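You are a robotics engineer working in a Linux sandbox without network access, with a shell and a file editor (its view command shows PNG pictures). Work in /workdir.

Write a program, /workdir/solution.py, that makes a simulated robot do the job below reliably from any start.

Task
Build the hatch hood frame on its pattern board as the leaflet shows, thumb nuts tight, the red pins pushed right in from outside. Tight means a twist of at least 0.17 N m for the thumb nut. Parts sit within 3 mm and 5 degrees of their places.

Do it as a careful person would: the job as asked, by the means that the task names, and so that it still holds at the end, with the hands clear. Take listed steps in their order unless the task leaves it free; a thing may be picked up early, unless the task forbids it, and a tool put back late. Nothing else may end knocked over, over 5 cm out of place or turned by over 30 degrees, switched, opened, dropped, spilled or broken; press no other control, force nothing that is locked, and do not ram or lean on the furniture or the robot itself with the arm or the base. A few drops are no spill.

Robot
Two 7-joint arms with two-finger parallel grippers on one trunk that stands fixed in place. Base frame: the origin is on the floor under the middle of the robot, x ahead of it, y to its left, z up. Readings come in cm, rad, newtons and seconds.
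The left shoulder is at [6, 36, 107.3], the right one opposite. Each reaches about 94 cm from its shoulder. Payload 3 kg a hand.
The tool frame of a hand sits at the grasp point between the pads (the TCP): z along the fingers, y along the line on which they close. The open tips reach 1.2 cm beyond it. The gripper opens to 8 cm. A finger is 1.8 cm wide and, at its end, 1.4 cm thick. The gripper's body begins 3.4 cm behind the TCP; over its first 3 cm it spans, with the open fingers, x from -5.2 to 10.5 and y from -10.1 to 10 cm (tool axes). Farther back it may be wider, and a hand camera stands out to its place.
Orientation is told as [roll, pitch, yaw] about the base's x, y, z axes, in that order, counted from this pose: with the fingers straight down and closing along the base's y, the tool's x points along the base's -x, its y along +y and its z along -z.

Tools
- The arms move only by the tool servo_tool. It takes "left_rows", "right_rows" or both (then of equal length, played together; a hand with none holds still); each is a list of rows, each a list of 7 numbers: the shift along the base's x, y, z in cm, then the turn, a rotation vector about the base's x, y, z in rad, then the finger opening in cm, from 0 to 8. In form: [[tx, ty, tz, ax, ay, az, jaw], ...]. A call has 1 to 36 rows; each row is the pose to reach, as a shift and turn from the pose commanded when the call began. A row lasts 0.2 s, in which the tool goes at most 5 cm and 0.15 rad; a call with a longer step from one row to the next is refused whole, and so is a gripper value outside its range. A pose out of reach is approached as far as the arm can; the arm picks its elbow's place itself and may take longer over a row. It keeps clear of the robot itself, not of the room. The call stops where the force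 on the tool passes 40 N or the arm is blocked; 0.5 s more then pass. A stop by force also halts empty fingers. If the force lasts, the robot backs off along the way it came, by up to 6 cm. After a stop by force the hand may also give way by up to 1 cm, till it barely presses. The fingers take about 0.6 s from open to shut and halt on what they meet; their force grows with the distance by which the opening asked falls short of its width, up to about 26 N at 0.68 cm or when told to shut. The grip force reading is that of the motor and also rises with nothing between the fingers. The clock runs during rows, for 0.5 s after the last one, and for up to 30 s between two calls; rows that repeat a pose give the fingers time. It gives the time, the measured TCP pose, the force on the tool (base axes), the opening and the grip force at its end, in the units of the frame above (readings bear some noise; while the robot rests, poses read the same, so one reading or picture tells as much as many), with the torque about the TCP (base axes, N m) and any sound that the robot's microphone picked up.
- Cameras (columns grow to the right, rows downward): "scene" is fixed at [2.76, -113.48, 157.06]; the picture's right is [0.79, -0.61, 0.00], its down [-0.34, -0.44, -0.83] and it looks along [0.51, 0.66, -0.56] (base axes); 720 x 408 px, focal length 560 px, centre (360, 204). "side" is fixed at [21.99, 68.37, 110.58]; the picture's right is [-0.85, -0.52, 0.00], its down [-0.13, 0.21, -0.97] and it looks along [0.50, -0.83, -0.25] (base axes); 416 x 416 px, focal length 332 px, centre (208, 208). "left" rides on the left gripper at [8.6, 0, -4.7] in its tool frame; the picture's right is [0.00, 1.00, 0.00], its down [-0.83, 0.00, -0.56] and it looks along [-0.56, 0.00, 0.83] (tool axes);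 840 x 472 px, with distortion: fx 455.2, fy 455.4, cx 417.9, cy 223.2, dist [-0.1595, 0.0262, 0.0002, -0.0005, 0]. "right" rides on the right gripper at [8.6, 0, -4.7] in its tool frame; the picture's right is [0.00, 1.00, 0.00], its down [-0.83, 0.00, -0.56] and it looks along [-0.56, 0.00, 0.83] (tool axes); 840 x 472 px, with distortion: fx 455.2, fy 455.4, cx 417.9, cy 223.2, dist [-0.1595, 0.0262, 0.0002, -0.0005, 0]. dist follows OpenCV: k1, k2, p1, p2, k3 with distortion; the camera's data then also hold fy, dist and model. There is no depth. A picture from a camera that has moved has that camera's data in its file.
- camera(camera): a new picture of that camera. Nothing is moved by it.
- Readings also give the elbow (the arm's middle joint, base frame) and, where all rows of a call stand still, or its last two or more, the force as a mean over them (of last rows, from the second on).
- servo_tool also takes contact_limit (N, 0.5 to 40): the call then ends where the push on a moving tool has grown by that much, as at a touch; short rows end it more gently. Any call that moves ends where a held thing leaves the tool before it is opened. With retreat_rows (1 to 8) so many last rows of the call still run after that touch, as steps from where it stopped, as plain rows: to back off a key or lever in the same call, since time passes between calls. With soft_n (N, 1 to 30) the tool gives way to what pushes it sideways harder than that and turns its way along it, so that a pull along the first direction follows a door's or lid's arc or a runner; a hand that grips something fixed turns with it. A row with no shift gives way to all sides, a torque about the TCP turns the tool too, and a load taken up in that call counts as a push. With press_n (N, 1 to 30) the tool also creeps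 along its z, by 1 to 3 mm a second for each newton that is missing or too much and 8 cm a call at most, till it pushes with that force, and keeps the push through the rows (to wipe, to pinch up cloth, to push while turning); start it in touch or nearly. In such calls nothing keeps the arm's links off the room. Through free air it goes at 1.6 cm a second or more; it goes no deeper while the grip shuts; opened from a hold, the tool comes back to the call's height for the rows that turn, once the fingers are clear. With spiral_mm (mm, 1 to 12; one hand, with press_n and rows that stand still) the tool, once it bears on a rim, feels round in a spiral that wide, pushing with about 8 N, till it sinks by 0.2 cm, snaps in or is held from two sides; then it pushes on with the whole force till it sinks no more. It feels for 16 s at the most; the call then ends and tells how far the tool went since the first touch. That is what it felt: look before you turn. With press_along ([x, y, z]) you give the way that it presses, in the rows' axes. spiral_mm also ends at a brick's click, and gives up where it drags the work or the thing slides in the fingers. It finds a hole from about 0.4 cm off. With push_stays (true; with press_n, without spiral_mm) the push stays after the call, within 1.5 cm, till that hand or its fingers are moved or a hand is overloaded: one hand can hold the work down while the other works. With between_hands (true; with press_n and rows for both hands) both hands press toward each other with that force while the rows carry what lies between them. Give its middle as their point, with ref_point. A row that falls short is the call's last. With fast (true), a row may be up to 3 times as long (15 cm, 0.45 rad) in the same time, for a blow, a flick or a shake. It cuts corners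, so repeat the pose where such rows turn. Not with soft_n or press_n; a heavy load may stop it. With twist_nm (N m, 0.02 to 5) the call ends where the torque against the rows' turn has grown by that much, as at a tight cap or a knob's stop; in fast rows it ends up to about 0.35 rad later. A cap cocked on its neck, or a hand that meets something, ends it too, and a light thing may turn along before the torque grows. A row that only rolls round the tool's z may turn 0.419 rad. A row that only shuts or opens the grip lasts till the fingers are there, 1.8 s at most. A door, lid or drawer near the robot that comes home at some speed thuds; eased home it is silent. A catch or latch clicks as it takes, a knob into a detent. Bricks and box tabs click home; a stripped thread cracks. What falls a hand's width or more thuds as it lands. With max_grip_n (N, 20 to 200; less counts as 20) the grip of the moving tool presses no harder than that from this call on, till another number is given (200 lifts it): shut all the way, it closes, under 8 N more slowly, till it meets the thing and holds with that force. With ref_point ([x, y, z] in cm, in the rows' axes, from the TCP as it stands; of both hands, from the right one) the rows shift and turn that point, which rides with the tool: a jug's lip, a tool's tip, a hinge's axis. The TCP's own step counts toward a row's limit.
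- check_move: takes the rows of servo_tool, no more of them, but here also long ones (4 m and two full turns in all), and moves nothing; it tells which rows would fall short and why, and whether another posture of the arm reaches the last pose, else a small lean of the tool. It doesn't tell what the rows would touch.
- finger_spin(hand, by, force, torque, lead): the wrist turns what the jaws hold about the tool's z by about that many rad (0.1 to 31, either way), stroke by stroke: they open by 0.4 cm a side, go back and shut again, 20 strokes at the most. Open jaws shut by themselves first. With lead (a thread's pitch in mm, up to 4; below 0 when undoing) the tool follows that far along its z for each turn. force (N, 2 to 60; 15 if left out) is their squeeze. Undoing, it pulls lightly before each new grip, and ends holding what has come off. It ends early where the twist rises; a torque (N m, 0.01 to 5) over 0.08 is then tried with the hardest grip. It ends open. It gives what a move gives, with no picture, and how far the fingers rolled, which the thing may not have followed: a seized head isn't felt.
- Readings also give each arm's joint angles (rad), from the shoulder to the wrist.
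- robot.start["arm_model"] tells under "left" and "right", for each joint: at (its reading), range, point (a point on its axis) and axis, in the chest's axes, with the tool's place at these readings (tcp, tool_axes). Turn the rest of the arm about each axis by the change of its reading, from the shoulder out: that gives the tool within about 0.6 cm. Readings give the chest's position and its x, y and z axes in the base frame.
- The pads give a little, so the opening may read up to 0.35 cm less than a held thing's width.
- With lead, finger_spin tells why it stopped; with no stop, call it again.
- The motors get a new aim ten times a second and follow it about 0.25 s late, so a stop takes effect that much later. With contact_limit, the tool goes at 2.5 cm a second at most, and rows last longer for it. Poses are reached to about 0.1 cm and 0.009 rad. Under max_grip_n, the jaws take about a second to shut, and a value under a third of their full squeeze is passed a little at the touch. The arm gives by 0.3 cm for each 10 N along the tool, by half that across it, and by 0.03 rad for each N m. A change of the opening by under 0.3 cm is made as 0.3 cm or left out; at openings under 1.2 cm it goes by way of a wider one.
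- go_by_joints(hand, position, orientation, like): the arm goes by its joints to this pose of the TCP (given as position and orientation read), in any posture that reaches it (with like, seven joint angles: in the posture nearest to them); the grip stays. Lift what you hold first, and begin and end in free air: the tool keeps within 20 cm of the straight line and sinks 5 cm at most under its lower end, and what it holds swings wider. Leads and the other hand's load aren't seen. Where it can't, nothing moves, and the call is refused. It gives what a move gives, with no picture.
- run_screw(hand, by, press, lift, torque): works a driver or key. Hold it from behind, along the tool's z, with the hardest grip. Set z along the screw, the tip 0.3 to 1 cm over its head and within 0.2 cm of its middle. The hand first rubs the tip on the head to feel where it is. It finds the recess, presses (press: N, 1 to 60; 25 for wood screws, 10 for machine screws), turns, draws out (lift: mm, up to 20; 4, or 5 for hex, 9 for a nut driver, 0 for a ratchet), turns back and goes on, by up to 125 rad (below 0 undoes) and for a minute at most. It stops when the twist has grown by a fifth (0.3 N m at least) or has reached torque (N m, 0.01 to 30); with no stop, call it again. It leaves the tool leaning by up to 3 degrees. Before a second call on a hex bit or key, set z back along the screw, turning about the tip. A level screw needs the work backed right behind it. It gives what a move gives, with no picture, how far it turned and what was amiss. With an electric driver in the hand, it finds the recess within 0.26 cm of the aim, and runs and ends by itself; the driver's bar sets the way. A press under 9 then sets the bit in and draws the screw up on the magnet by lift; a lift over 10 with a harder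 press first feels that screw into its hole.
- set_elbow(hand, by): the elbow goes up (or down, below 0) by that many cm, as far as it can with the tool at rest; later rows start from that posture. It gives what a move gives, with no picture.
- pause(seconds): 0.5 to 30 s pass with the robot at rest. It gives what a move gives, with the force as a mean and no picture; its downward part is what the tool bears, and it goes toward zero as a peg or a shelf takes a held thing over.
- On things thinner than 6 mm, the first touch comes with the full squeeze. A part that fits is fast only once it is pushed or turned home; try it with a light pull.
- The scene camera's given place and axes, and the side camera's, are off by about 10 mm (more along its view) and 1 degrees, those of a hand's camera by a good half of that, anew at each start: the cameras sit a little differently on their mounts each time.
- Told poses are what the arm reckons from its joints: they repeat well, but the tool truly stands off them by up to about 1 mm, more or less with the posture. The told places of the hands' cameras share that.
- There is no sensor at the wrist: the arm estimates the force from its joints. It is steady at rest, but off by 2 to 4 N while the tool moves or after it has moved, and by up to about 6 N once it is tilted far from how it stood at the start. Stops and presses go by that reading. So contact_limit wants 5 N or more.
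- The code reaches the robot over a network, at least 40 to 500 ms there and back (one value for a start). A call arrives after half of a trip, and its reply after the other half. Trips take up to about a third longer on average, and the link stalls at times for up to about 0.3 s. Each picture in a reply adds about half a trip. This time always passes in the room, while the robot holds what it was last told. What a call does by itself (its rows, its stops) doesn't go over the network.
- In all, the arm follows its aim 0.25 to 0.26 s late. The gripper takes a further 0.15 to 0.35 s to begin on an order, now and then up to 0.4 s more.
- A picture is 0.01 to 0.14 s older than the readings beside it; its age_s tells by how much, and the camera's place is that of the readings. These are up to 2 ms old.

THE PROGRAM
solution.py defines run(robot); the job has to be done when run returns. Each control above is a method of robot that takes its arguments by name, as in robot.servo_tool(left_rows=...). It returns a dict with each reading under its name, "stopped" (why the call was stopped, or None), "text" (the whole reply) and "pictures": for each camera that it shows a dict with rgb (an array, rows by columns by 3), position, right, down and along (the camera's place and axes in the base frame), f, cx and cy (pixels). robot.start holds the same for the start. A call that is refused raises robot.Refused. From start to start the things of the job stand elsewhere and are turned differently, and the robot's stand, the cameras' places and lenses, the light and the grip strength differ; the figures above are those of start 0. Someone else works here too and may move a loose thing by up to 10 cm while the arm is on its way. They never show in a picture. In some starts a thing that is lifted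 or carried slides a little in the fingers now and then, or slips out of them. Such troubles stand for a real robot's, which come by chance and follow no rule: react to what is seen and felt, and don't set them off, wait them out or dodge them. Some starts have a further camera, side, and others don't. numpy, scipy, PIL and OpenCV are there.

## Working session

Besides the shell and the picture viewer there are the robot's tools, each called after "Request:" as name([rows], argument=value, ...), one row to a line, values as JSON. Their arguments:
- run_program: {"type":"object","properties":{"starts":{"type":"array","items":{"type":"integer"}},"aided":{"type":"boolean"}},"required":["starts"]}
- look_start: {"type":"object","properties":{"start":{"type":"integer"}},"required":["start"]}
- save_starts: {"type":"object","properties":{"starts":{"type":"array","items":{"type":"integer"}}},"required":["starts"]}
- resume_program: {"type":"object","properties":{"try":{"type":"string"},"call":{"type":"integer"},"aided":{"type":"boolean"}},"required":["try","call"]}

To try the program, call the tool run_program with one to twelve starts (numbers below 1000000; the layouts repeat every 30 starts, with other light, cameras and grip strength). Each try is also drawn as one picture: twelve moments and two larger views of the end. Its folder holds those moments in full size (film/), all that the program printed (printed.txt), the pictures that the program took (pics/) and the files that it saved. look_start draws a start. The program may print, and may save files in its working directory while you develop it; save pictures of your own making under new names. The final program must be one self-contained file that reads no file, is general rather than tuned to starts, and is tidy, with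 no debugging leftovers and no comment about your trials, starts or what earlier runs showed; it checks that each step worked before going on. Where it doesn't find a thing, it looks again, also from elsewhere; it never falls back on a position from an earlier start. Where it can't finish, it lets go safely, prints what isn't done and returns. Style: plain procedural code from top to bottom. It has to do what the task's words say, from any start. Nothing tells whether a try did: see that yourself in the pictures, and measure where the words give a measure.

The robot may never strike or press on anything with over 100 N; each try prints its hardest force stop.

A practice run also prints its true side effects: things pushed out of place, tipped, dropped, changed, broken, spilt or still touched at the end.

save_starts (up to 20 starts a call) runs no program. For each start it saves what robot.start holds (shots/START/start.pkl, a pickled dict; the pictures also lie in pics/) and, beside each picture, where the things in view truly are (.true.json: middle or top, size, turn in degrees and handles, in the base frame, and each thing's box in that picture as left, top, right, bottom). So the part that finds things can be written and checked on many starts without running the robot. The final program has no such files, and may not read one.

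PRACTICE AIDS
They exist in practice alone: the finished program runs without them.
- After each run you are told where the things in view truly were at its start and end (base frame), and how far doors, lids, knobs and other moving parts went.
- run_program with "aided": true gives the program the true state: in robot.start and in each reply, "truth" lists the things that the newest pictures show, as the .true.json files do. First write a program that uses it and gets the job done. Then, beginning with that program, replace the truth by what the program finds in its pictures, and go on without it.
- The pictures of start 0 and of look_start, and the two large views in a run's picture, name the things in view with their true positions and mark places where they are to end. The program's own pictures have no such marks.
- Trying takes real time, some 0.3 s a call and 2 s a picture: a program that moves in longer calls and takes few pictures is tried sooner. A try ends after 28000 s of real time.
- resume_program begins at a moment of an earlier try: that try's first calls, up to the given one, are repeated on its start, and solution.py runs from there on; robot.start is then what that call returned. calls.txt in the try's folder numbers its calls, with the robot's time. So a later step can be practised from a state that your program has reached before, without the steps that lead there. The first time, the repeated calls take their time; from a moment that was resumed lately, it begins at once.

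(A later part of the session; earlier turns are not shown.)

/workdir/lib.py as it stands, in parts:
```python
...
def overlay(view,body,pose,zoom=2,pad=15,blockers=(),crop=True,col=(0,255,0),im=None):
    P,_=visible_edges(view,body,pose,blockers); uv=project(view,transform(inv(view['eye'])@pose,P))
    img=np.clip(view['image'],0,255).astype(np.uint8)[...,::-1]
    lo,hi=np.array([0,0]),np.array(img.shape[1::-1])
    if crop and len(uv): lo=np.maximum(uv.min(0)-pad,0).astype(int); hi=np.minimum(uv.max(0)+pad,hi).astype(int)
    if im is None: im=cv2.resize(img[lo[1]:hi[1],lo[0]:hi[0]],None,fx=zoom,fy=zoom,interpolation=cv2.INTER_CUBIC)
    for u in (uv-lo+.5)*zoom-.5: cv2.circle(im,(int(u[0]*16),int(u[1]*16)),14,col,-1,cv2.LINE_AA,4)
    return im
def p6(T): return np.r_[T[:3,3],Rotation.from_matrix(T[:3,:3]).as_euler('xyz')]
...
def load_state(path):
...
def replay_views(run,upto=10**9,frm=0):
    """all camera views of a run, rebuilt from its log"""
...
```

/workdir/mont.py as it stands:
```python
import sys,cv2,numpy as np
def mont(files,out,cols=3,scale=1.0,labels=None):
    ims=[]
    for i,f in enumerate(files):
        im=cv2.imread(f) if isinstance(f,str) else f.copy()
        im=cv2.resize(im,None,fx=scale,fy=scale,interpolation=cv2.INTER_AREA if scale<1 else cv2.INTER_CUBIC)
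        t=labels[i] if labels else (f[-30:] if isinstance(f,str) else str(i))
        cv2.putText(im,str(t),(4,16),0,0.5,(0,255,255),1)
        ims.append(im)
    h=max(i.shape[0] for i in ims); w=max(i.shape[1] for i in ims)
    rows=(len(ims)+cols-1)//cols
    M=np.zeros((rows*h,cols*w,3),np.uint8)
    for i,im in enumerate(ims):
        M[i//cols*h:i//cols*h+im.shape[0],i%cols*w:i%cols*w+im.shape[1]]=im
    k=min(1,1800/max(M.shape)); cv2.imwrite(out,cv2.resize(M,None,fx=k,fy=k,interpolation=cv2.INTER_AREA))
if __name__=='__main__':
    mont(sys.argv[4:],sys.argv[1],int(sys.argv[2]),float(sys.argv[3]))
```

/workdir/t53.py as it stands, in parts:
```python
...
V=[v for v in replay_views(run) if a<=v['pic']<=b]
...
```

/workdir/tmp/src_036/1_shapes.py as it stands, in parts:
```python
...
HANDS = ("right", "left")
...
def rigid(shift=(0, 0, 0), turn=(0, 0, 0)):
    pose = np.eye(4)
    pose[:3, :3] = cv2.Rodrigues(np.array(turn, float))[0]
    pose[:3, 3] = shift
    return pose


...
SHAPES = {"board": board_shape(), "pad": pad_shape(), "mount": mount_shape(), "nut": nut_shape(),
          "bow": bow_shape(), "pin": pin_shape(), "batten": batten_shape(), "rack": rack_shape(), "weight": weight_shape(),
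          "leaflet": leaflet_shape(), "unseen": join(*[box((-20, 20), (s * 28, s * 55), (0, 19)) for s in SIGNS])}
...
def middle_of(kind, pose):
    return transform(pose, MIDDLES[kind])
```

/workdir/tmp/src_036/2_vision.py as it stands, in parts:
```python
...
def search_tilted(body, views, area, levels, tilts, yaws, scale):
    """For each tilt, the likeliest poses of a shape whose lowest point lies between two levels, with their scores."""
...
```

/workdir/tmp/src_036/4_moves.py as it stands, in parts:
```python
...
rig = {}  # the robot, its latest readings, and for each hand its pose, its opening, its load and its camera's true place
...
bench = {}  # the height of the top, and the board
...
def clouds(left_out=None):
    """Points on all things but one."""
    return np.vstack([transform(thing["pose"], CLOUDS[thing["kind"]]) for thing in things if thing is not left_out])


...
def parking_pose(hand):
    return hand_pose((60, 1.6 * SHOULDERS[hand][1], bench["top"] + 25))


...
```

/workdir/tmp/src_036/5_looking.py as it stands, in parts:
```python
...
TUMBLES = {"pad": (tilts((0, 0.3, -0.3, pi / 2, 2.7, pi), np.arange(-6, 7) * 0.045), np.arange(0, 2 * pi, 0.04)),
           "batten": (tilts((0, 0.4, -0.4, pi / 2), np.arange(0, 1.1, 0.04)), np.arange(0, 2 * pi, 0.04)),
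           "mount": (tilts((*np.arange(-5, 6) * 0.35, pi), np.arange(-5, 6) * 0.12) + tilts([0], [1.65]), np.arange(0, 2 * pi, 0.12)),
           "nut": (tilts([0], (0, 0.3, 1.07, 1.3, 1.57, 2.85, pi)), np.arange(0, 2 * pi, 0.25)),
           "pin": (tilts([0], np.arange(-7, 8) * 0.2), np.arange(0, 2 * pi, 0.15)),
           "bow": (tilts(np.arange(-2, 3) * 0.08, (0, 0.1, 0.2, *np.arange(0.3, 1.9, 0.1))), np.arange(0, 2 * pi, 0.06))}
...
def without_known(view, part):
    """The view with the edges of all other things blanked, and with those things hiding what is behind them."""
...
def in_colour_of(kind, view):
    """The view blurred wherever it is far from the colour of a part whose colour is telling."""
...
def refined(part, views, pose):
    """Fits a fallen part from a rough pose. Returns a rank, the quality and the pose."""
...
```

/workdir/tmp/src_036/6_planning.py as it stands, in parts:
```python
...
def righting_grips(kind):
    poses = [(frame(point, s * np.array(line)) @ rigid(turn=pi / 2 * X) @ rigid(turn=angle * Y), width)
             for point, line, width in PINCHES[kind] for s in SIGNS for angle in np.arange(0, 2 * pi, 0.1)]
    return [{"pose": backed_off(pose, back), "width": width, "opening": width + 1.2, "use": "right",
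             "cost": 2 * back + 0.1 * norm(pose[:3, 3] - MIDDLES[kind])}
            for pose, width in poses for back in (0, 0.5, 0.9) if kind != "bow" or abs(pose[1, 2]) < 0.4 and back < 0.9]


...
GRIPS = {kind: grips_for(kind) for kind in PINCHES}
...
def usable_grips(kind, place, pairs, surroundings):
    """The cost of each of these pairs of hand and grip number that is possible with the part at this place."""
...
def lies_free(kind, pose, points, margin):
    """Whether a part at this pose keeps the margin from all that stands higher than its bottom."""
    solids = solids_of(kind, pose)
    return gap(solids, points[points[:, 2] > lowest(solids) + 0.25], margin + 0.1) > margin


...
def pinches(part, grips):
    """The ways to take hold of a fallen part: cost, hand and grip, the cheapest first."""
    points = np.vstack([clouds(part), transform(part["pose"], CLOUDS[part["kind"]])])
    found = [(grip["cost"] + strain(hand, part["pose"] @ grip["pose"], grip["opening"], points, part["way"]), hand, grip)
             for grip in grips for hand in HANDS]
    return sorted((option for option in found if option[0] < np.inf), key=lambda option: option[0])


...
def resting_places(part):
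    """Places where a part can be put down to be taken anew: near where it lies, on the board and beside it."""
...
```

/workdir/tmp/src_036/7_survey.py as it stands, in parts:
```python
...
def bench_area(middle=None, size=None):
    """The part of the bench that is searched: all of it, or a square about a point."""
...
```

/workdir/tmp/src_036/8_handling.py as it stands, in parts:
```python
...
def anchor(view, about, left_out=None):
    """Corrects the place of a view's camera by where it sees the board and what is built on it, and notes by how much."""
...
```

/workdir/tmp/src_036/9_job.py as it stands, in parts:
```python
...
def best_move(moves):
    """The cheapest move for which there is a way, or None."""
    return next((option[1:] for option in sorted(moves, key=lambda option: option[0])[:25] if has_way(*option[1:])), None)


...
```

```bash
cd /workdir && cat lib.py t61.py show.py; for s in 17; do grep -E '=====plan|TROUBLE|found|CRASH|CHAOS|neighbour' runs/036_start$s/notes.txt | cut -c1-230 | head -24; done; ls runs/036_start17/*.pkl
```

```text
import glob,pickle
for f in sorted(glob.glob('/workdir/src/[0-9]*.py')):
    exec(compile(open(f).read(),f,'exec'))
np.set_printoptions(suppress=True,linewidth=200,precision=3)
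from mont import mont
def overlay(view,body,pose,zoom=2,pad=15,blockers=(),crop=True,col=(0,255,0),im=None):
    P,_=visible_edges(view,body,pose,blockers); uv=project(view,transform(inv(view['eye'])@pose,P))
    img=np.clip(view['image'],0,255).astype(np.uint8)[...,::-1]
    lo,hi=np.array([0,0]),np.array(img.shape[1::-1])
    if crop and len(uv): lo=np.maximum(uv.min(0)-pad,0).astype(int); hi=np.minimum(uv.max(0)+pad,hi).astype(int)
    if im is None: im=cv2.resize(img[lo[1]:hi[1],lo[0]:hi[0]],None,fx=zoom,fy=zoom,interpolation=cv2.INTER_CUBIC)
    for u in (uv-lo+.5)*zoom-.5: cv2.circle(im,(int(u[0]*16),int(u[1]*16)),14,col,-1,cv2.LINE_AA,4)
    return im
def p6(T): return np.r_[T[:3,3],Rotation.from_matrix(T[:3,:3]).as_euler('xyz')]
def load_views(run):
    from PIL import Image
    V=pickle.load(open(f'/workdir/runs/{run}/views.pkl','rb'))
    files=[f for f in sorted(glob.glob(f'/workdir/runs/{run}/pics/*.png')) if not f.split('/')[-1].startswith('000_')]
    for v,f in zip(V,files):
        v['image']=cv2.GaussianBlur(np.array(Image.open(f).convert('RGB')).astype(np.float32),(0,0),0.7)
        v['gradients']=[cv2.Scharr(v['image'],-1,dx,1-dx,scale=1/32) for dx in (1,0)]
    return V
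def note(*a): print(*[round(x,3) if isinstance(x,float) else x for x in a])
def save_state(*a): pass
def show_truth(*a): pass
def load_state(path):
    s=pickle.load(open(f'/workdir/runs/{path}.pkl','rb')); rig.update(s[0]); things[:]=s[1]; bench.update(s[2])
    rig.setdefault('bias',dict.fromkeys(HANDS,np.zeros(3)))
    for t in things:
        t.setdefault('hints',[])
        if t['kind']=='nut': t['way']=LIFTS['nut']*Z
        t.setdefault('way',(3.3 if t['kind'] in('pad','bow') else 2.3)*Z)
        if not t['built'] and t['kind'] in GRIPS: t['pose']=rested(t['kind'],t['pose'])
    blank={'image':np.zeros((472,840,3)),'focal':np.array([455.,455.]),'centre':np.array([418.,223.]),'dist':np.array([-0.16,0.026,0,0,0])}
    rig['view']={h:blank for h in HANDS}
def pic_files(run):
    n=sum(c[0]=='camera' for c in pickle.load(open(f'/workdir/runs/{run}/log.pkl','rb')))
    return all_pics(run)[-n:]
def all_pics(run): return [f for f in sorted(glob.glob(f'/workdir/runs/{run}/pics/*.png'),key=lambda f:int(f.split('/')[-1].split('_')[0])) if not f.split('/')[-1].startswith('000_')]
def fill(run,v):
    from PIL import Image
    v['image']=np.array(Image.open(pic_files(run)[v['pic']-1]).convert('RGB'))
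    return v
def load_fits(run):
    F=[]
    with open(f'/workdir/runs/{run}/fits.pkl','rb') as f:
        while True:
            try: x=pickle.load(f)
            except EOFError: return F
            F+=x if isinstance(x,list) else [x]
def replay_views(run,upto=10**9,frm=0):
    """all camera views of a run, rebuilt from its log"""
    from PIL import Image
    L=pickle.load(open(f'/workdir/runs/{run}/log.pkl','rb')); files=pic_files(run)
    rig['readings']=dict(L[0][2]); rig.setdefault('camera_error',dict.fromkeys(HANDS,np.eye(4))); rig.setdefault('view',{}); V=[]; n=0
    for i,(name,kw,r) in enumerate(L[1:upto+1],1):
        if isinstance(r,str): continue
        rig['readings'].update(r)
        if name=='camera':
            n+=1
            if i<frm: continue
            h=kw['camera']; rig['pose']={k:read_pose(k) for k in HANDS}
            v=view_from(h,{**r['pictures'][h],'rgb':np.array(Image.open(files[n-1]).convert('RGB'))}); v['pic']=n; v['call']=i; v['toolpose']=read_pose(h); v['truth']=r.get('truth'); V.append(v)
    return V
from lib import *
import time,lib
def show(part):
    kind=part['kind']; n=sum(t['built'] for t in things)-1
    t=time.time(); ch=next_move([part],part,[{**g,'final':1} for g in goals_for(*STEPS[n])])
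    if ch:
        pt,h,g,goal=ch; print(pt['kind'],h,g['use'],'cost %.2f'%g['cost'],p6(g['pose']),'width %.2f'%g['width'],'take-z',(pt['pose']@g['pose'])[:3,2].round(2),'to',p6(goal['pose']),'%.0fs'%(time.time()-t))
    else: print('no plan','%.0fs'%(time.time()-t))
if __name__=='__main__':
  for st,kind in (('034_start40/crash','nut'),('034_start39/crash','pin')):
    load_state(st); part=[t for t in things if t['kind']==kind and not t['built']][0]; show(part)
# show.py run pic... : pictures with all fits made on them
from lib import *
import sys
run=sys.argv[1]; F=load_fits(run); ims=[]; pics=list(map(int,sys.argv[2:])); z=1.0 if len(pics)>2 else 1.6
for p in pics:
    im=cv2.resize(cv2.imread(pic_files(run)[p-1]),None,fx=z,fy=z,interpolation=cv2.INTER_CUBIC)
    for f in F:
        for v in f['views']:
            if v['pic']==p:
                body=f['body'] or SHAPES[f['kind']]
                overlay(fill(run,v),body,f['result'][0],z,blockers=f['blockers'],crop=False,col=(255,255,0) if f['body'] else (0,255,0),im=im)
    ims.append(im)
mont(ims,'/workdir/tmp/m.png',1 if len(pics)<3 else 2,1.0,pics)
  54    131 p25 CHAOS group 1
  54    131 p25 =====plan pad 0 -1 right fit [-0.234  0.     1.656  3.142 -0.4   -0.   ] from [74.335 12.628 74.069  0.     0.     0.017] to [ 75.792 -23.926  75.269   0.      0.      0.   ] True
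  74    196 p31 =====plan pad 0 1 left drag [-8.404 -0.143  2.712 -3.142  0.3   -2.199] from [72.598 19.051 74.069  0.     0.    -0.005] to [75.781 11.074 74.069  0.     0.     0.   ] False
  85    229 p33 =====plan pad 0 1 left fit [-0.119  0.     1.555  3.142  0.2    3.142] from [75.622 12.697 74.069  0.     0.     0.195] to [75.784  2.074 75.269  0.     0.     0.   ] True
 103    256 p39 =====plan mount 1 1 right fit [5.14  0.    2.184 3.142 0.1   3.142] from [ 60.732 -46.773  74.069   0.      0.     -0.086] to [ 71.088 -10.927  75.269   0.      0.      0.   ] False
 115    297 p41 =====plan mount 1 1 left watched [ 4.813  0.     2.398  3.142 -0.7   -0.   ] from [ 71.142 -10.865  75.269   0.      0.      0.002] to [81.617  2.091 76.469  0.     0.    -0.003] True
 142    347 p50 =====plan mount 1 -1 right fit [5.023 0.    2.312 3.142 0.3   3.142] from [ 73.126 -48.869  74.069   0.      0.     -0.282] to [ 81.599 -23.926  76.469   0.      0.     -0.004] True
 153    376 p51 CHAOS drop mount 15 [ 86.57 -23.99  82.64]
 153    376 p51 TROUBLE the right hand was stopped on its way
 164    405 p55 found mount 0.634 [ 80.126 -27.367  75.255   0.001   0.003   0.056]
 164    405 p55 neighbour batten 0.846 [ 73.699 -32.57   74.069   0.      0.     -0.045] [ 73.7   -32.645  73.953   0.001  -0.01   -0.043]
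 164    405 p55 =====plan mount 1 -1 right pluck [ 5.164 -0.002  2.003  3.132  0.073  0.03 ] from [ 72.075 -55.68   74.069   0.      0.     -2.853] to [ 67.075 -52.68   74.069   0.      0.     -2.853] False
 184    480 p60 found mount 0.601 [ 67.108 -52.395  74.054  -0.009   0.002  -2.818]
 184    480 p60 =====plan mount 1 -1 right pluck [ 5.202 -0.031  2.196  3.133 -0.114 -1.524] from [ 67.109 -52.404  74.069   0.      0.     -2.818] to [ 62.109 -49.404  74.069   0.      0.     -2.818] False
 205    556 p65 found mount 0.608 [ 62.021 -49.11   74.06   -0.003   0.005  -2.773]
 205    556 p65 neighbour batten 0.746 [ 75.716 -41.847  74.069   0.      0.      0.009] [ 75.706 -41.9    74.091  -0.003  -0.001   0.004]
 205    556 p65 =====plan mount 1 -1 right pluck [ 5.206  0.124  2.191  3.135 -0.093  1.53 ] from [ 62.017 -49.116  74.069   0.      0.     -2.773] to [ 73.789 -13.627  75.269   0.      0.      1.571] False
 226    639 p70 found mount 0.598 [ 73.464 -13.632  75.232   0.004  -0.004   1.528]
 226    639 p70 =====plan mount 1 -1 right pluck [ 5.201  0.014  2.198 -3.125  0.06   1.631] from [ 73.468 -13.636  75.269   0.      0.      1.528] to [75.697 -9.017 75.269  0.     0.    -2.356] False
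 247    714 p75 found mount 0.661 [75.441 -8.681 75.283 -0.007  0.001 -2.304]
 247    714 p75 =====plan mount 1 -1 right pluck [ 5.204 -0.215  2.197  3.106  0.077 -1.564] from [75.445 -8.686 75.269  0.     0.    -2.304] to [71.877 -5.018 75.269  0.     0.    -0.785] False
 268    792 p80 found mount 0.603 [71.846 -4.928 75.298 -0.001  0.007 -0.775]
 268    792 p80 =====plan mount 1 -1 right pluck [ 5.215 -0.004  2.002  3.11   0.041 -0.071] from [71.851 -4.931 75.269  0.     0.    -0.775] to [76.487 -6.926 75.269  0.     0.    -3.141] False
 287    868 p85 found mount 0.612 [76.451 -7.176 75.276  0.001 -0.001  3.073]
runs/036_start17/crash.pkl
runs/036_start17/fits.pkl
runs/036_start17/log.pkl
runs/036_start17/s0.pkl
runs/036_start17/s1.pkl
runs/036_start17/s2.pkl
runs/036_start17/s3.pkl
runs/036_start17/t1268.pkl
runs/036_start17/t376.pkl
```

```bash
cd /workdir && export OMP_NUM_THREADS=1 OPENBLAS_NUM_THREADS=1 && ls runs/036_start1/pics | sed -n '86,94p' && python show.py 036_start1 85 86 87 88
```

```text
119_left.png
121_left.json
121_left.png
125_left.json
125_left.png
128_left.json
128_left.png
132_right.json
132_right.png
```

View /workdir/tmp/m.png

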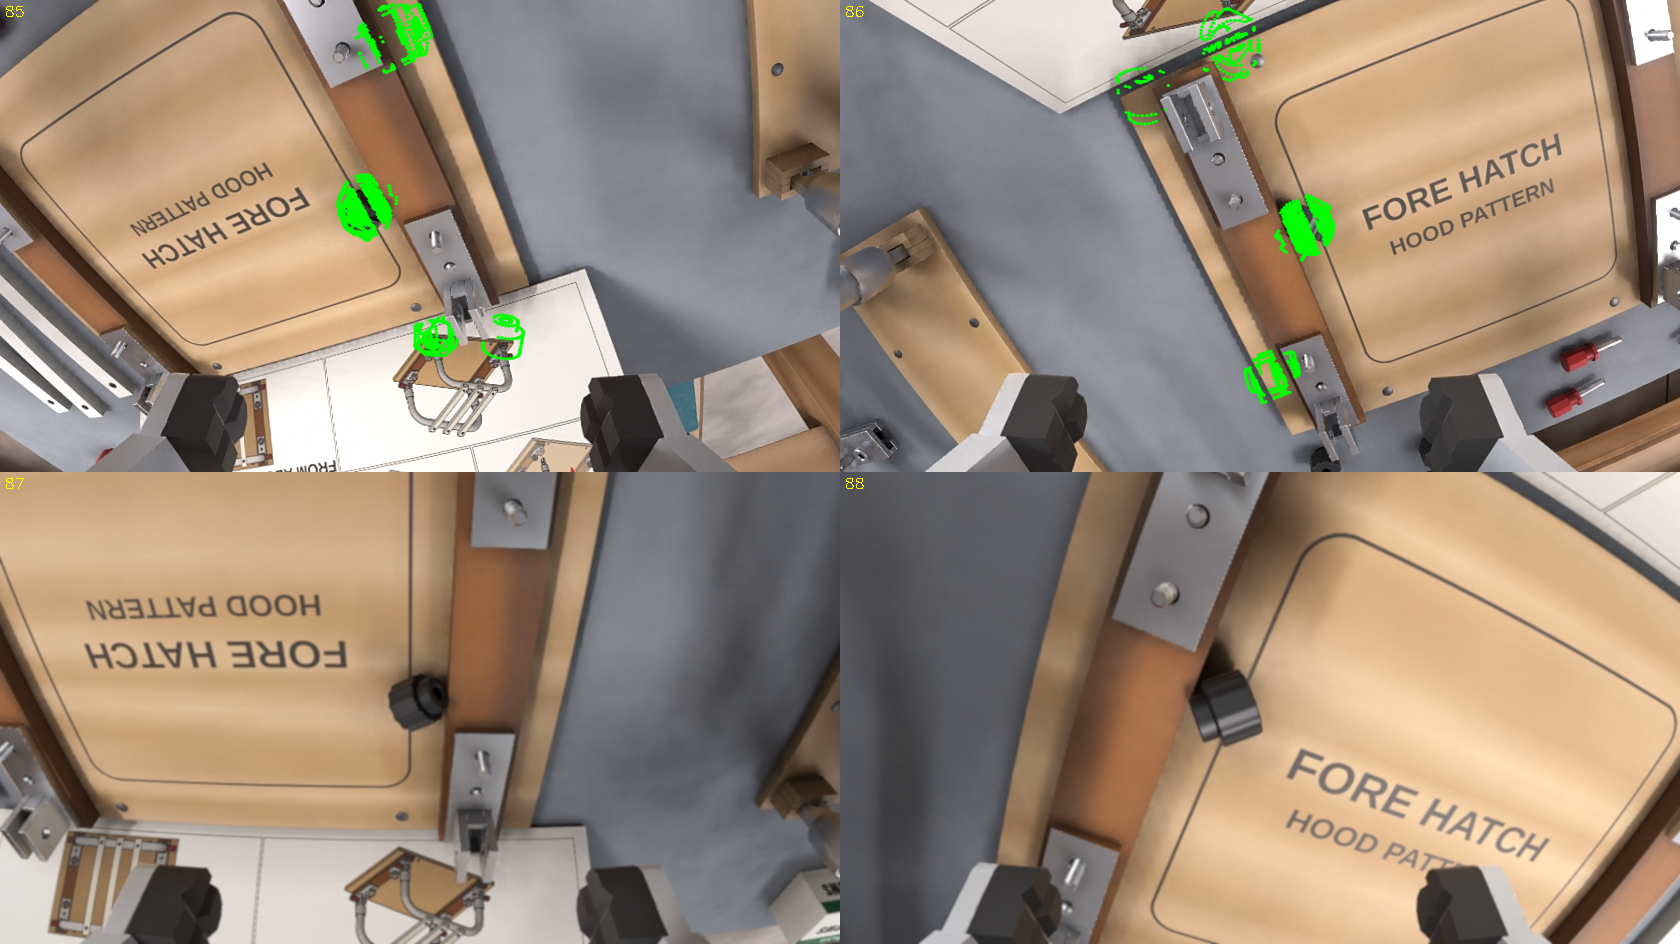

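```bash
cd /workdir && export OMP_NUM_THREADS=1 OPENBLAS_NUM_THREADS=1 && cat t53.py; sed -n '/CHAOS drop/,/found nut/p' runs/036_start1/notes.txt | grep cand | sort -k5 -n -r | head -12; cat > t72.py <<'E'
from lib import *
run='036_start1'; load_state(run+'/crash'); V=replay_views(run,280,256)
print([(v['pic'],v['call']) for v in V])
for t in V[0]['truth'] or []:
    if 'nut' in t['name']: print(t)
ims=[]
def P(a): return rigid(a[:3],Rotation.from_euler('xyz',a[3:]).as_rotvec())
for a in ([79.312,-2.257,76.449,0.218,1.298,2.486],[77.79,-0.396,76.984,3.11,1.262,2.186]):
    for v in V[:4]:
        ims.append(cv2.resize(overlay(v,SHAPES['nut'],P(np.array(a)),5,20),(400,400)))
mont(ims,'/workdir/tmp/m.png',4,1.0,list(range(8)))
E
python t72.py
```

```text
# t53.py run state kind picfrom picto size : likeliest_pose offline
from lib import *
import sys,time
run,st,kind=sys.argv[1:4]; a,b,size=map(int,sys.argv[4:7])
load_state(run+'/'+st); part=[h for h in rig['held'].values() if h] or [t for t in things if t['kind']==kind and t['hints'] and not t['built']]; part=part[0]
for h in HANDS:
    if rig['held'][h]: part['pose']=tool(h)@part['in_hand']
V=[v for v in replay_views(run) if a<=v['pic']<=b]
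import lib; _n=note; C=[]; lib.note=lambda *a: C.append(a)
t=time.time(); q,p=likeliest_pose(part,V,bench_area(middle_of(kind,part['pose']),size+RADII[kind])); print('%.0fs'%(time.time()-t),q,p6(p) if q else None,middle_of(kind,p) if q else '')
for c in sorted(C,key=lambda c:-c[1])[:4]: _n(*c)
print([ (t['centre'],t['yaw'],t['tilt']) for t in V[-1]['truth'] or [] if t['name'].endswith(kind)])
if q:
    mont([overlay(v,SHAPES[kind],p,zoom=2,pad=40) for v in V[-4:]],'/workdir/tmp/m.png',2,1.0)
    part['pose']=tidied(kind,p); rig['held']=dict.fromkeys(HANDS); n=sum(t['built'] for t in things)-1
    t=time.time(); ch=next_move([part],part,[{**g,'final':1} for g in goals_for(*STEPS[n])])
    if ch:
        pt,h,g,goal=ch; print(pt['kind'],h,g['use'],'width',g['width'],'take-z',(pt['pose']@g['pose'])[:3,2].round(2),'put-z',(goal['pose']@g['pose'])[:3,2].round(2),'new tilt %.2f fall %.2f'%(tilt_of(goal['pose']),lowest(solids_of(kind,goal['pose']))-floor_under(middle_of(kind,goal['pose']))),'%.0fs'%(time.time()-t))
    else: print('no plan')
 262    699 p86   cand 0.547 187 237 1.0 True [79.403 -2.398 76.183  0.23   1.288  2.479]
 262    699 p86   cand 0.4 178 237 0.875 True [79.01  -2.058 76.841  0.009  1.268  2.253]
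 262    699 p86   cand 0.35 182 237 1.0 True [77.452 -1.775 76.496  0.071  1.417  0.687]
 269    731 p88   cand 0.324 347 473 0.938 True [79.312 -2.257 76.449  0.218  1.298  2.486]
 269    731 p88   cand 0.324 347 473 0.938 True [79.312 -2.257 76.449  0.218  1.298  2.486]
 262    699 p86   cand 0.313 200 237 0.875 True [78.146 -0.373 76.497  3.036  1.475  1.924]
 262    699 p86   cand 0.273 206 237 0.875 True [79.029 -0.61  76.807 -3.128  1.412  0.641]
 269    731 p88   cand 0.255 318 473 0.812 True [77.918 -0.38  76.817 -3.139  1.375  2.275]
 262    699 p86   cand 0.241 145 237 0.875 True [78.63  -1.399 77.053 -2.99   0.318 -0.639]
 262    699 p86   cand 0.228 184 237 0.875 True [78.983 -1.665 75.372 -0.119  0.329  2.251]
 269    731 p88   cand 0.222 398 473 0.812 True [78.998 -2.061 76.825  0.024  1.268  2.257]
 269    731 p88   cand 0.21 331 473 1.0 True [77.495 -1.891 76.829 -3.126  1.33  -2.406]
[(85, 260), (86, 262), (87, 266), (88, 269), (89, 272), (90, 274), (91, 277), (92, 279)]
{'name': 'thumb nut', 'centre': [54.8, 18.6, 75.0], 'size': [2.4, 2.4, 2.0], 'yaw': 3.0, 'tilt': 0, 'foot_top_z': [74.0, 76.0]}
```

View /workdir/tmp/m.png

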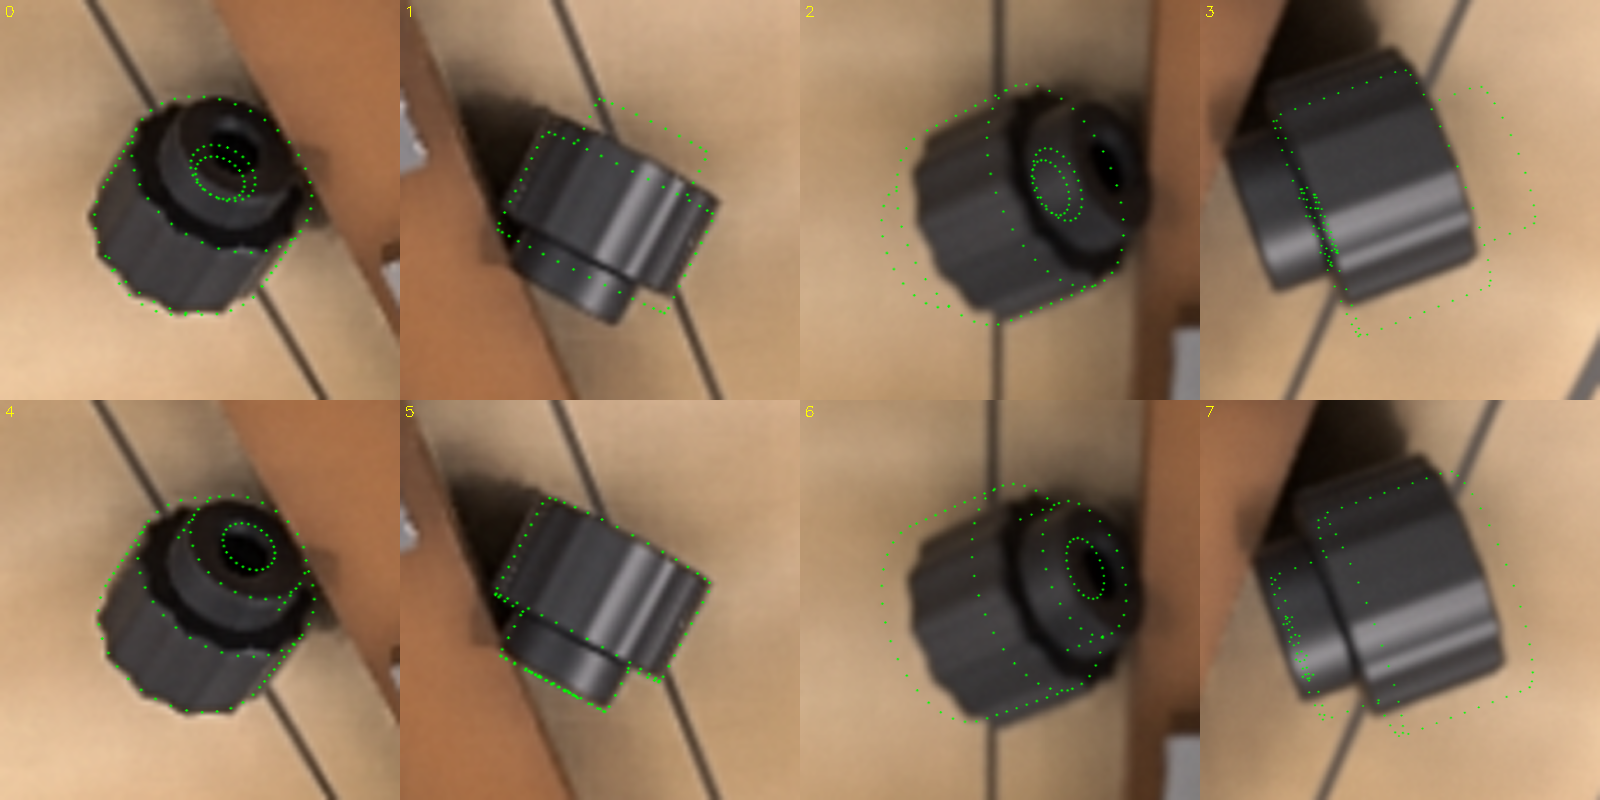

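```bash
cd /workdir && export OMP_NUM_THREADS=1 OPENBLAS_NUM_THREADS=1 && cat > t72.py <<'E'
from lib import *
import lib,time
run='036_start1'; load_state(run+'/crash'); V=replay_views(run,270,256)
part=[t for t in things if t['kind']=='nut' and t['hints']][0]
def P(a): return rigid(a[:3],Rotation.from_euler('xyz',a[3:]).as_rotvec())
W=[without_known(v,part) for v in V]
for a in ([77.79,-0.396,76.984,3.11,1.262,2.186],[77.9,-0.3,76.42,3.14,1.57,2.2],[77.8,-0.2,76.42,3.14,1.57,2.2]):
    p=P(np.array(a))
    for k in range(3): r,q,p=refined(part,W,p)
ims=[cv2.resize(overlay(v,SHAPES['nut'],p,5,20),(400,400)) for v in V[:4]]
mont(ims,'/workdir/tmp/m.png',4,1.0,list(range(8)))
print(middle_of('nut',p),p[:3,2])
top=bench['top']
for VV in (W[:2],W):
  tinted=[in_colour_of('nut',v) for v in VV]
  peaks=search_tilted(SHAPES['nut'],tinted,bench_area(middle_of('nut',p),4.5),(top,top+4.2),TUMBLES['nut'][0],TUMBLES['nut'][1],7)
  for s,q in sorted(peaks,key=lambda x:-x[0])[:25]: print(s,middle_of('nut',q),q[:3,2],'<<<' if q[:3,2]@p[:3,2]>0.9 else '')
  print()
E
python t72.py
```

```text
  cand 0.384 281 473 1.0 True [77.723 -0.293 77.1    3.072  1.336  2.173]
  cand 0.384 281 473 1.0 True [77.722 -0.294 77.099  3.072  1.336  2.174]
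  cand 0.384 281 473 1.0 True [77.722 -0.294 77.099  3.073  1.336  2.175]
  cand 0.226 329 473 0.75 True [77.794 -0.372 76.45   3.099  1.363  2.239]
  cand 0.224 330 473 0.75 True [77.792 -0.372 76.45   3.098  1.361  2.239]
  cand 0.224 330 473 0.75 True [77.792 -0.373 76.45   3.098  1.361  2.239]
  cand 0.225 329 473 0.75 True [77.793 -0.371 76.45   3.1    1.363  2.24 ]
  cand 0.224 329 473 0.75 True [77.792 -0.372 76.451  3.099  1.361  2.24 ]
  cand 0.224 330 473 0.75 True [77.792 -0.373 76.45   3.099  1.361  2.24 ]
[78.419 -1.097 76.246] [ 0.64  -0.74  -0.208]
205 [78.205 -1.311 75.425] [0. 0. 1.] 
204 [78.205 -1.311 75.425] [0. 0. 1.] 
202 [78.205 -1.311 75.425] [0. 0. 1.] 
202 [78.205 -1.311 75.425] [0. 0. 1.] 
195 [78.776 -1.311 76.004] [-0.186  0.23   0.955] 
193 [78.49  -1.311 77.23 ] [-0.703  0.525  0.48 ] 
192 [78.205 -1.026 76.166] [ 0.  0. -1.] 
191 [78.205 -1.026 76.166] [ 0. -0. -1.] 
189 [78.49  -0.74  76.464] [ 0.147 -0.247 -0.958] 
188 [78.49  -1.311 77.261] [-0.605  0.75   0.267] 
187 [78.49  -1.026 75.766] [-0. -0. -1.] 
186 [78.205 -1.026 76.166] [-0.  0. -1.] 
185 [78.49  -1.311 76.004] [0.093 0.28  0.955] 
185 [78.205 -0.74  76.804] [-0.193 -0.224  0.955] 
179 [78.205 -1.026 75.604] [ 0.151 -0.254  0.955] 
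174 [78.49  -1.026 76.064] [ 0.091  0.273 -0.958] 
174 [78.205 -1.026 76.464] [ 0.011 -0.287 -0.958] 
173 [78.205 -1.311 77.23 ] [0.77  0.421 0.48 ] 
173 [78.205 -1.026 76.43 ] [ 0.622 -0.619  0.48 ] 
172 [78.49  -1.026 76.461] [-0.791 -0.551  0.267] 
171 [78.49  -0.454 76.43 ] [-0.185 -0.857  0.48 ] 
171 [78.49  -1.311 77.264] [-0.12   0.261 -0.958] 
170 [78.205 -1.026 76.416] [0.878 0.479 0.001] 
166 [78.205 -0.74  76.461] [ 0.493 -0.828  0.267] 
166 [78.205 -1.026 76.816] [ 0.284 -0.959  0.001] 

164 [77.919 -0.74  76.225] [0. 0. 1.] 
163 [77.919 -0.74  76.225] [0. 0. 1.] 
159 [77.919 -0.74  76.225] [0. 0. 1.] 
155 [77.919 -0.74  76.225] [0. 0. 1.] 
151 [78.49  -0.74  76.166] [-0.  0. -1.] 
150 [78.205 -0.454 76.464] [ 0.252  0.138 -0.958] 
149 [78.49  -1.026 76.404] [-0.277 -0.104  0.955] 
149 [78.49  -0.74  76.166] [-0. -0. -1.] 
149 [78.49  -0.74  76.166] [ 0. -0. -1.] 
148 [78.49  -0.74  76.461] [-0.43  -0.862  0.267] 
147 [78.205 -1.311 76.416] [0.732 0.682 0.001] 
147 [78.205 -0.74  76.464] [ 0.248 -0.146 -0.958] 
146 [78.205 -0.74  76.404] [-0.294 -0.032  0.955] 
146 [78.49  -0.74  76.166] [ 0.  0. -1.] 
144 [78.205 -1.311 77.23 ] [-0.551  0.683  0.48 ] 
143 [78.49  -1.026 76.816] [-0.936 -0.351  0.001] 
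142 [78.49 -0.74 76.43] [-0.185 -0.857  0.48 ] 
142 [78.49  -0.74  76.061] [ 0.493 -0.828  0.267] 
141 [78.205 -1.311 76.404] [0.259 0.142 0.955] 
141 [78.205 -1.026 76.404] [ 0.151 -0.254  0.955] 
139 [78.49  -0.74  76.464] [-0.061 -0.281 -0.958] 
138 [77.919 -0.454 76.83 ] [ 0.249 -0.841  0.48 ] 
134 [78.49  -1.026 77.261] [-0.605  0.75   0.267] 
132 [78.205 -0.74  76.416] [-0.178  0.984  0.001] 
130 [78.49  -1.311 76.064] [-0.23   0.172 -0.958] 
```

View /workdir/tmp/m.png

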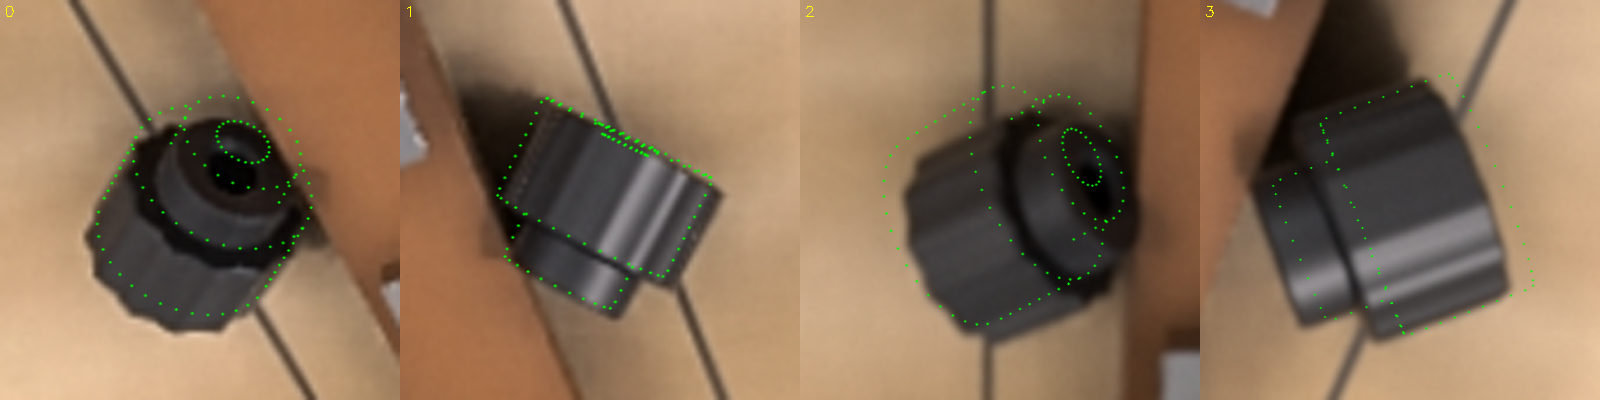

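```bash
cd /workdir && export OMP_NUM_THREADS=1 OPENBLAS_NUM_THREADS=1 && cat > t72.py <<'E'
from lib import *
import lib,time
run='036_start1'; load_state(run+'/crash'); V=replay_views(run,345,256)
part=[t for t in things if t['kind']=='nut' and t['hints']][0]
def P(a): return rigid(a[:3],Rotation.from_euler('xyz',a[3:]).as_rotvec())
p=P(np.array([77.723,-0.293,77.1,3.072,1.336,2.173]))
ims=[]
for v in V[:8]+V[-8:]:
    v2=anchor(dict(v),np.array([78.,-1,76.5]))
    ims.append(cv2.resize(overlay(v2,SHAPES['nut'],p,5,20),(300,300)))
mont(ims,'/workdir/tmp/m.png',4,1.0,[v['pic'] for v in V[:8]+V[-8:]])
E
python t72.py; grep -E 'calibrate|anchor' runs/036_start1/notes.txt | tail -12
```

```text
anchor left 0.674 700 [-0.003 -0.214 -0.053] [ 0.002  0.001 -0.   ]
anchor left 0.648 700 [-0.025 -0.16   0.053] [-0.004 -0.    -0.004]
anchor right 0.616 700 [-0.01   0.124 -0.033] [-0.001 -0.002 -0.001]
anchor right 0.719 624 [-0.031  0.143 -0.01 ] [ 0.    -0.001 -0.   ]
anchor left 0.682 700 [ 0.046 -0.172  0.097] [-0.001 -0.007  0.002]
anchor left 0.649 700 [ 0.009 -0.233  0.017] [ 0.    -0.004 -0.001]
anchor right 0.631 700 [-0.035  0.119 -0.045] [-0.    -0.002 -0.001]
anchor right 0.708 646 [-0.052  0.11  -0.002] [ 0.    -0.001 -0.   ]
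anchor left 0.656 700 [-0.003 -0.137  0.063] [-0.004  0.    -0.003]
anchor right 0.638 700 [-0.055  0.132 -0.036] [-0.001 -0.002 -0.001]
anchor right 0.685 662 [-0.037  0.131 -0.015] [-0. -0.  0.]
anchor left 0.668 700 [ 0.053 -0.196  0.097] [-0.001 -0.007  0.002]
anchor left 0.655 700 [ 0.076 -0.085  0.042] [ 0.001 -0.003  0.004]
anchor right 0.624 700 [-0.035  0.12  -0.032] [ 0.001 -0.002 -0.001]
anchor right 0.681 658 [-0.034  0.125 -0.043] [-0.    -0.001 -0.   ]
anchor right 0.0 0 [ 0.006  0.16  -0.042] [0. 0. 0.]
 173    457 p63 anchor right 0.708 207 [ 0.014  0.16  -0.03 ] [ 0.     0.001 -0.002]
 176    461 p64 anchor right 0.722 242 [-0.017  0.166 -0.049] [-0.001  0.002 -0.001]
 184    478 p66 anchor right 0.847 156 [-0.021  0.115 -0.034] [ 0.001 -0.004 -0.   ]
 186    480 p67 anchor right 0.838 176 [-0.028  0.104 -0.014] [ 0.001 -0.004 -0.001]
 189    484 p68 anchor right 0.704 201 [-0.035  0.103 -0.045] [ 0.001 -0.005 -0.002]
 192    487 p69 anchor right 0.761 223 [-0.003  0.107 -0.037] [ 0.001 -0.005 -0.001]
 233    630 p78 anchor right 0.889 160 [-0.051  0.195 -0.016] [-0.001 -0.003  0.001]
 235    632 p79 anchor right 0.848 172 [-0.062  0.177 -0.037] [-0.001 -0.003  0.001]
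 237    634 p80 anchor right 0.854 174 [-0.048  0.16  -0.038] [-0.001 -0.003  0.001]
 239    637 p81 anchor right 0.656 199 [-0.038  0.196 -0.033] [-0.001 -0.003  0.001]
 242    641 p82 anchor right 0.74 230 [-0.015  0.198 -0.018] [-0.001 -0.003  0.002]
 246    663 p83 anchor left 0.766 252 [0.012 0.055 0.09 ] [-0.004 -0.001 -0.003]
```

View /workdir/tmp/m.png

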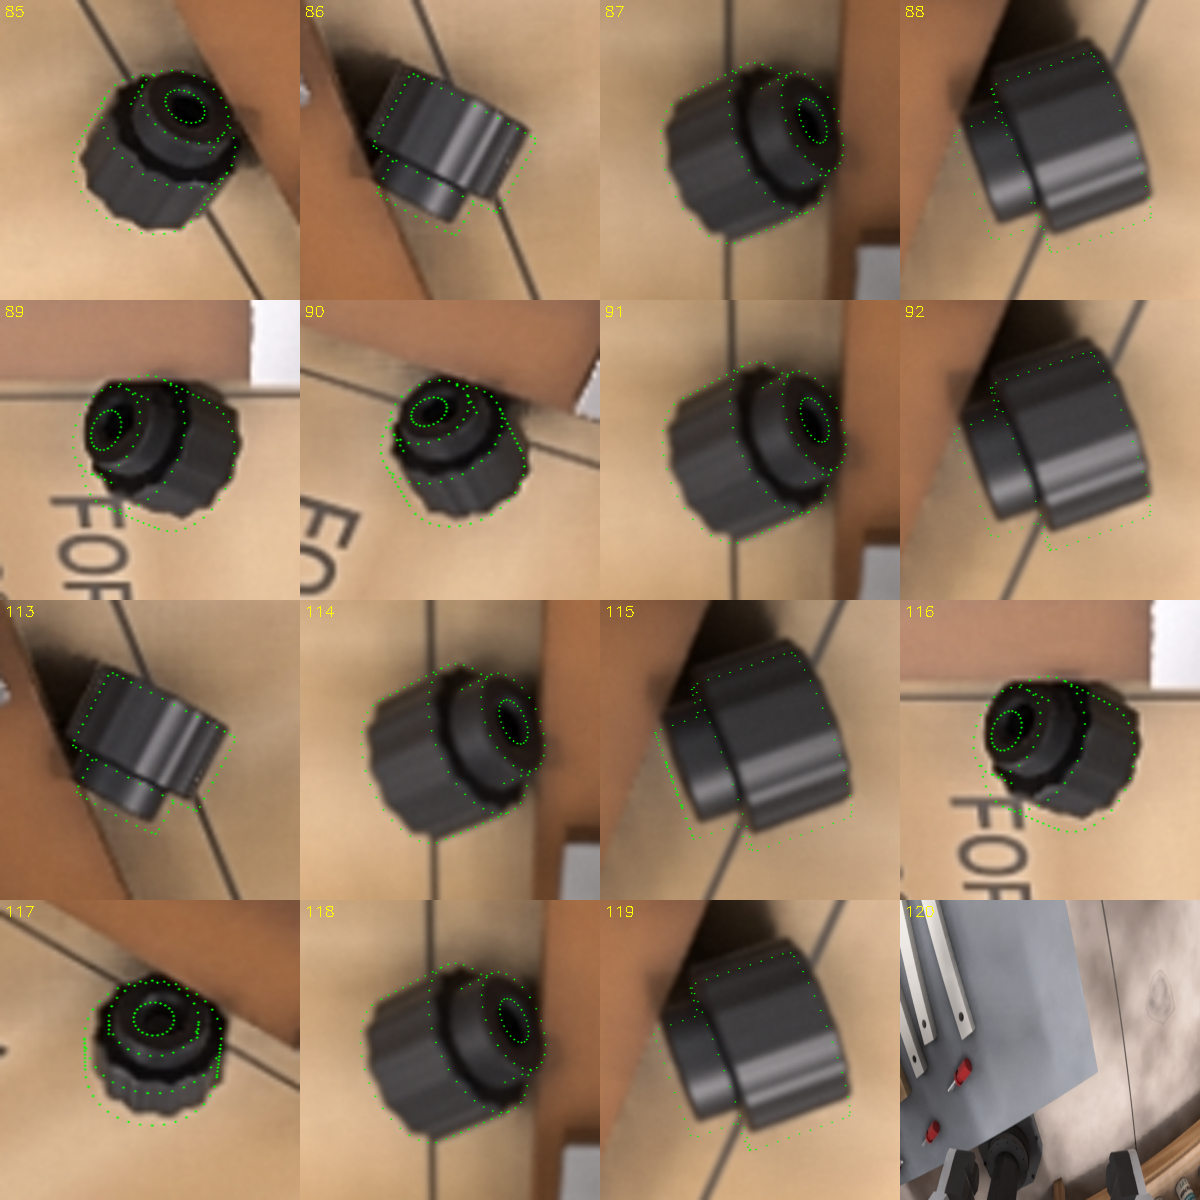

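```bash
cd /workdir && export OMP_NUM_THREADS=1 OPENBLAS_NUM_THREADS=1 && cat > t73.py <<'E'
from lib import *
import lib,time
load_state('036_start26/crash'); rig['pose']={h:parking_pose(h) for h in HANDS}
loose=[t for t in things if t['kind']=='batten' and not t['built']]
for part in loose:
    print(p6(part['pose']))
    pairs=list(itertools.product(HANDS,range(len(GRIPS['batten']))))
    U=usable_grips('batten',part,pairs,clouds(part)); print([(h,GRIPS['batten'][k]['use'],round(c,1)) for (h,k),c in U.items()])
    for f in (plan_clearing,plan_plucking,plan_pushing):
        t=time.time(); M=f(part); print(f.__name__,len(M),bool(best_move(M)),'%.0fs'%(time.time()-t))
    print('stops',[p6(s['pose'])[[0,1,5]].round(1) for s in resting_places(part) if lies_free('batten',s['pose'],clouds(part),0.8)])
    print('pinches',len(pinches(part,righting_grips('batten'))))
E
timeout 550 python -W ignore t73.py
```

```text
[ 76.484 -33.596  73.979   0.      0.     -2.938]
[]
plan_clearing 0 False 0s
plan_plucking 0 False 15s
plan_pushing 0 False 13s
stops [array([ 73.8, -11. ,  -0. ]), array([ 73.8, -11. ,   3.1]), array([73.8, -7. , -0. ]), array([73.8, -7. ,  3.1]), array([71.8, 11. , -0. ]), array([71.8, 11. ,  3.1]), array([ 71.8, -41. ,  -0. ]), array([ 71.8, -41. ,   3.1]), array([75.8, 11. , -0. ]), array([75.8, 11. ,  3.1]), array([ 75.8, -41. ,  -0. ]), array([ 75.8, -41. ,   3.1]), array([ 79.8, -41. ,  -0. ]), array([ 79.8, -41. ,   3.1]), array([ 67.5, -41.1,  -2.9]), array([ 67.5, -38.6,  -2.9]), array([ 71.5, -41.1,  -2.9]), array([ 71.5, -38.6,  -2.9]), array([ 71.5, -36.1,  -2.9]), array([ 76.5, -41.1,  -2.9]), array([ 76.5, -38.6,  -2.9]), array([ 76.5, -36.1,  -2.9])]
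pinches 0
[ 72.857 -31.936  73.979   0.      0.     -2.916]
[('right', 'drag', np.float64(1.6)), ('right', 'drag', np.float64(2.3)), ('right', 'drag', np.float64(1.6)), ('right', 'drag', np.float64(2.0))]
plan_clearing 0 False 0s
plan_plucking 0 False 19s
plan_pushing 0 False 7s
stops [array([ 73.8, -11. ,  -0. ]), array([ 73.8, -11. ,   3.1]), array([73.8, -7. , -0. ]), array([73.8, -7. ,  3.1]), array([71.8, 11. , -0. ]), array([71.8, 11. ,  3.1]), array([ 71.8, -41. ,  -0. ]), array([ 71.8, -41. ,   3.1]), array([75.8, 11. , -0. ]), array([75.8, 11. ,  3.1]), array([ 75.8, -41. ,  -0. ]), array([ 75.8, -41. ,   3.1]), array([ 79.8, -41. ,  -0. ]), array([ 79.8, -41. ,   3.1]), array([ 67.9, -39.4,  -2.9]), array([ 72.9, -39.4,  -2.9])]
pinches 0
```

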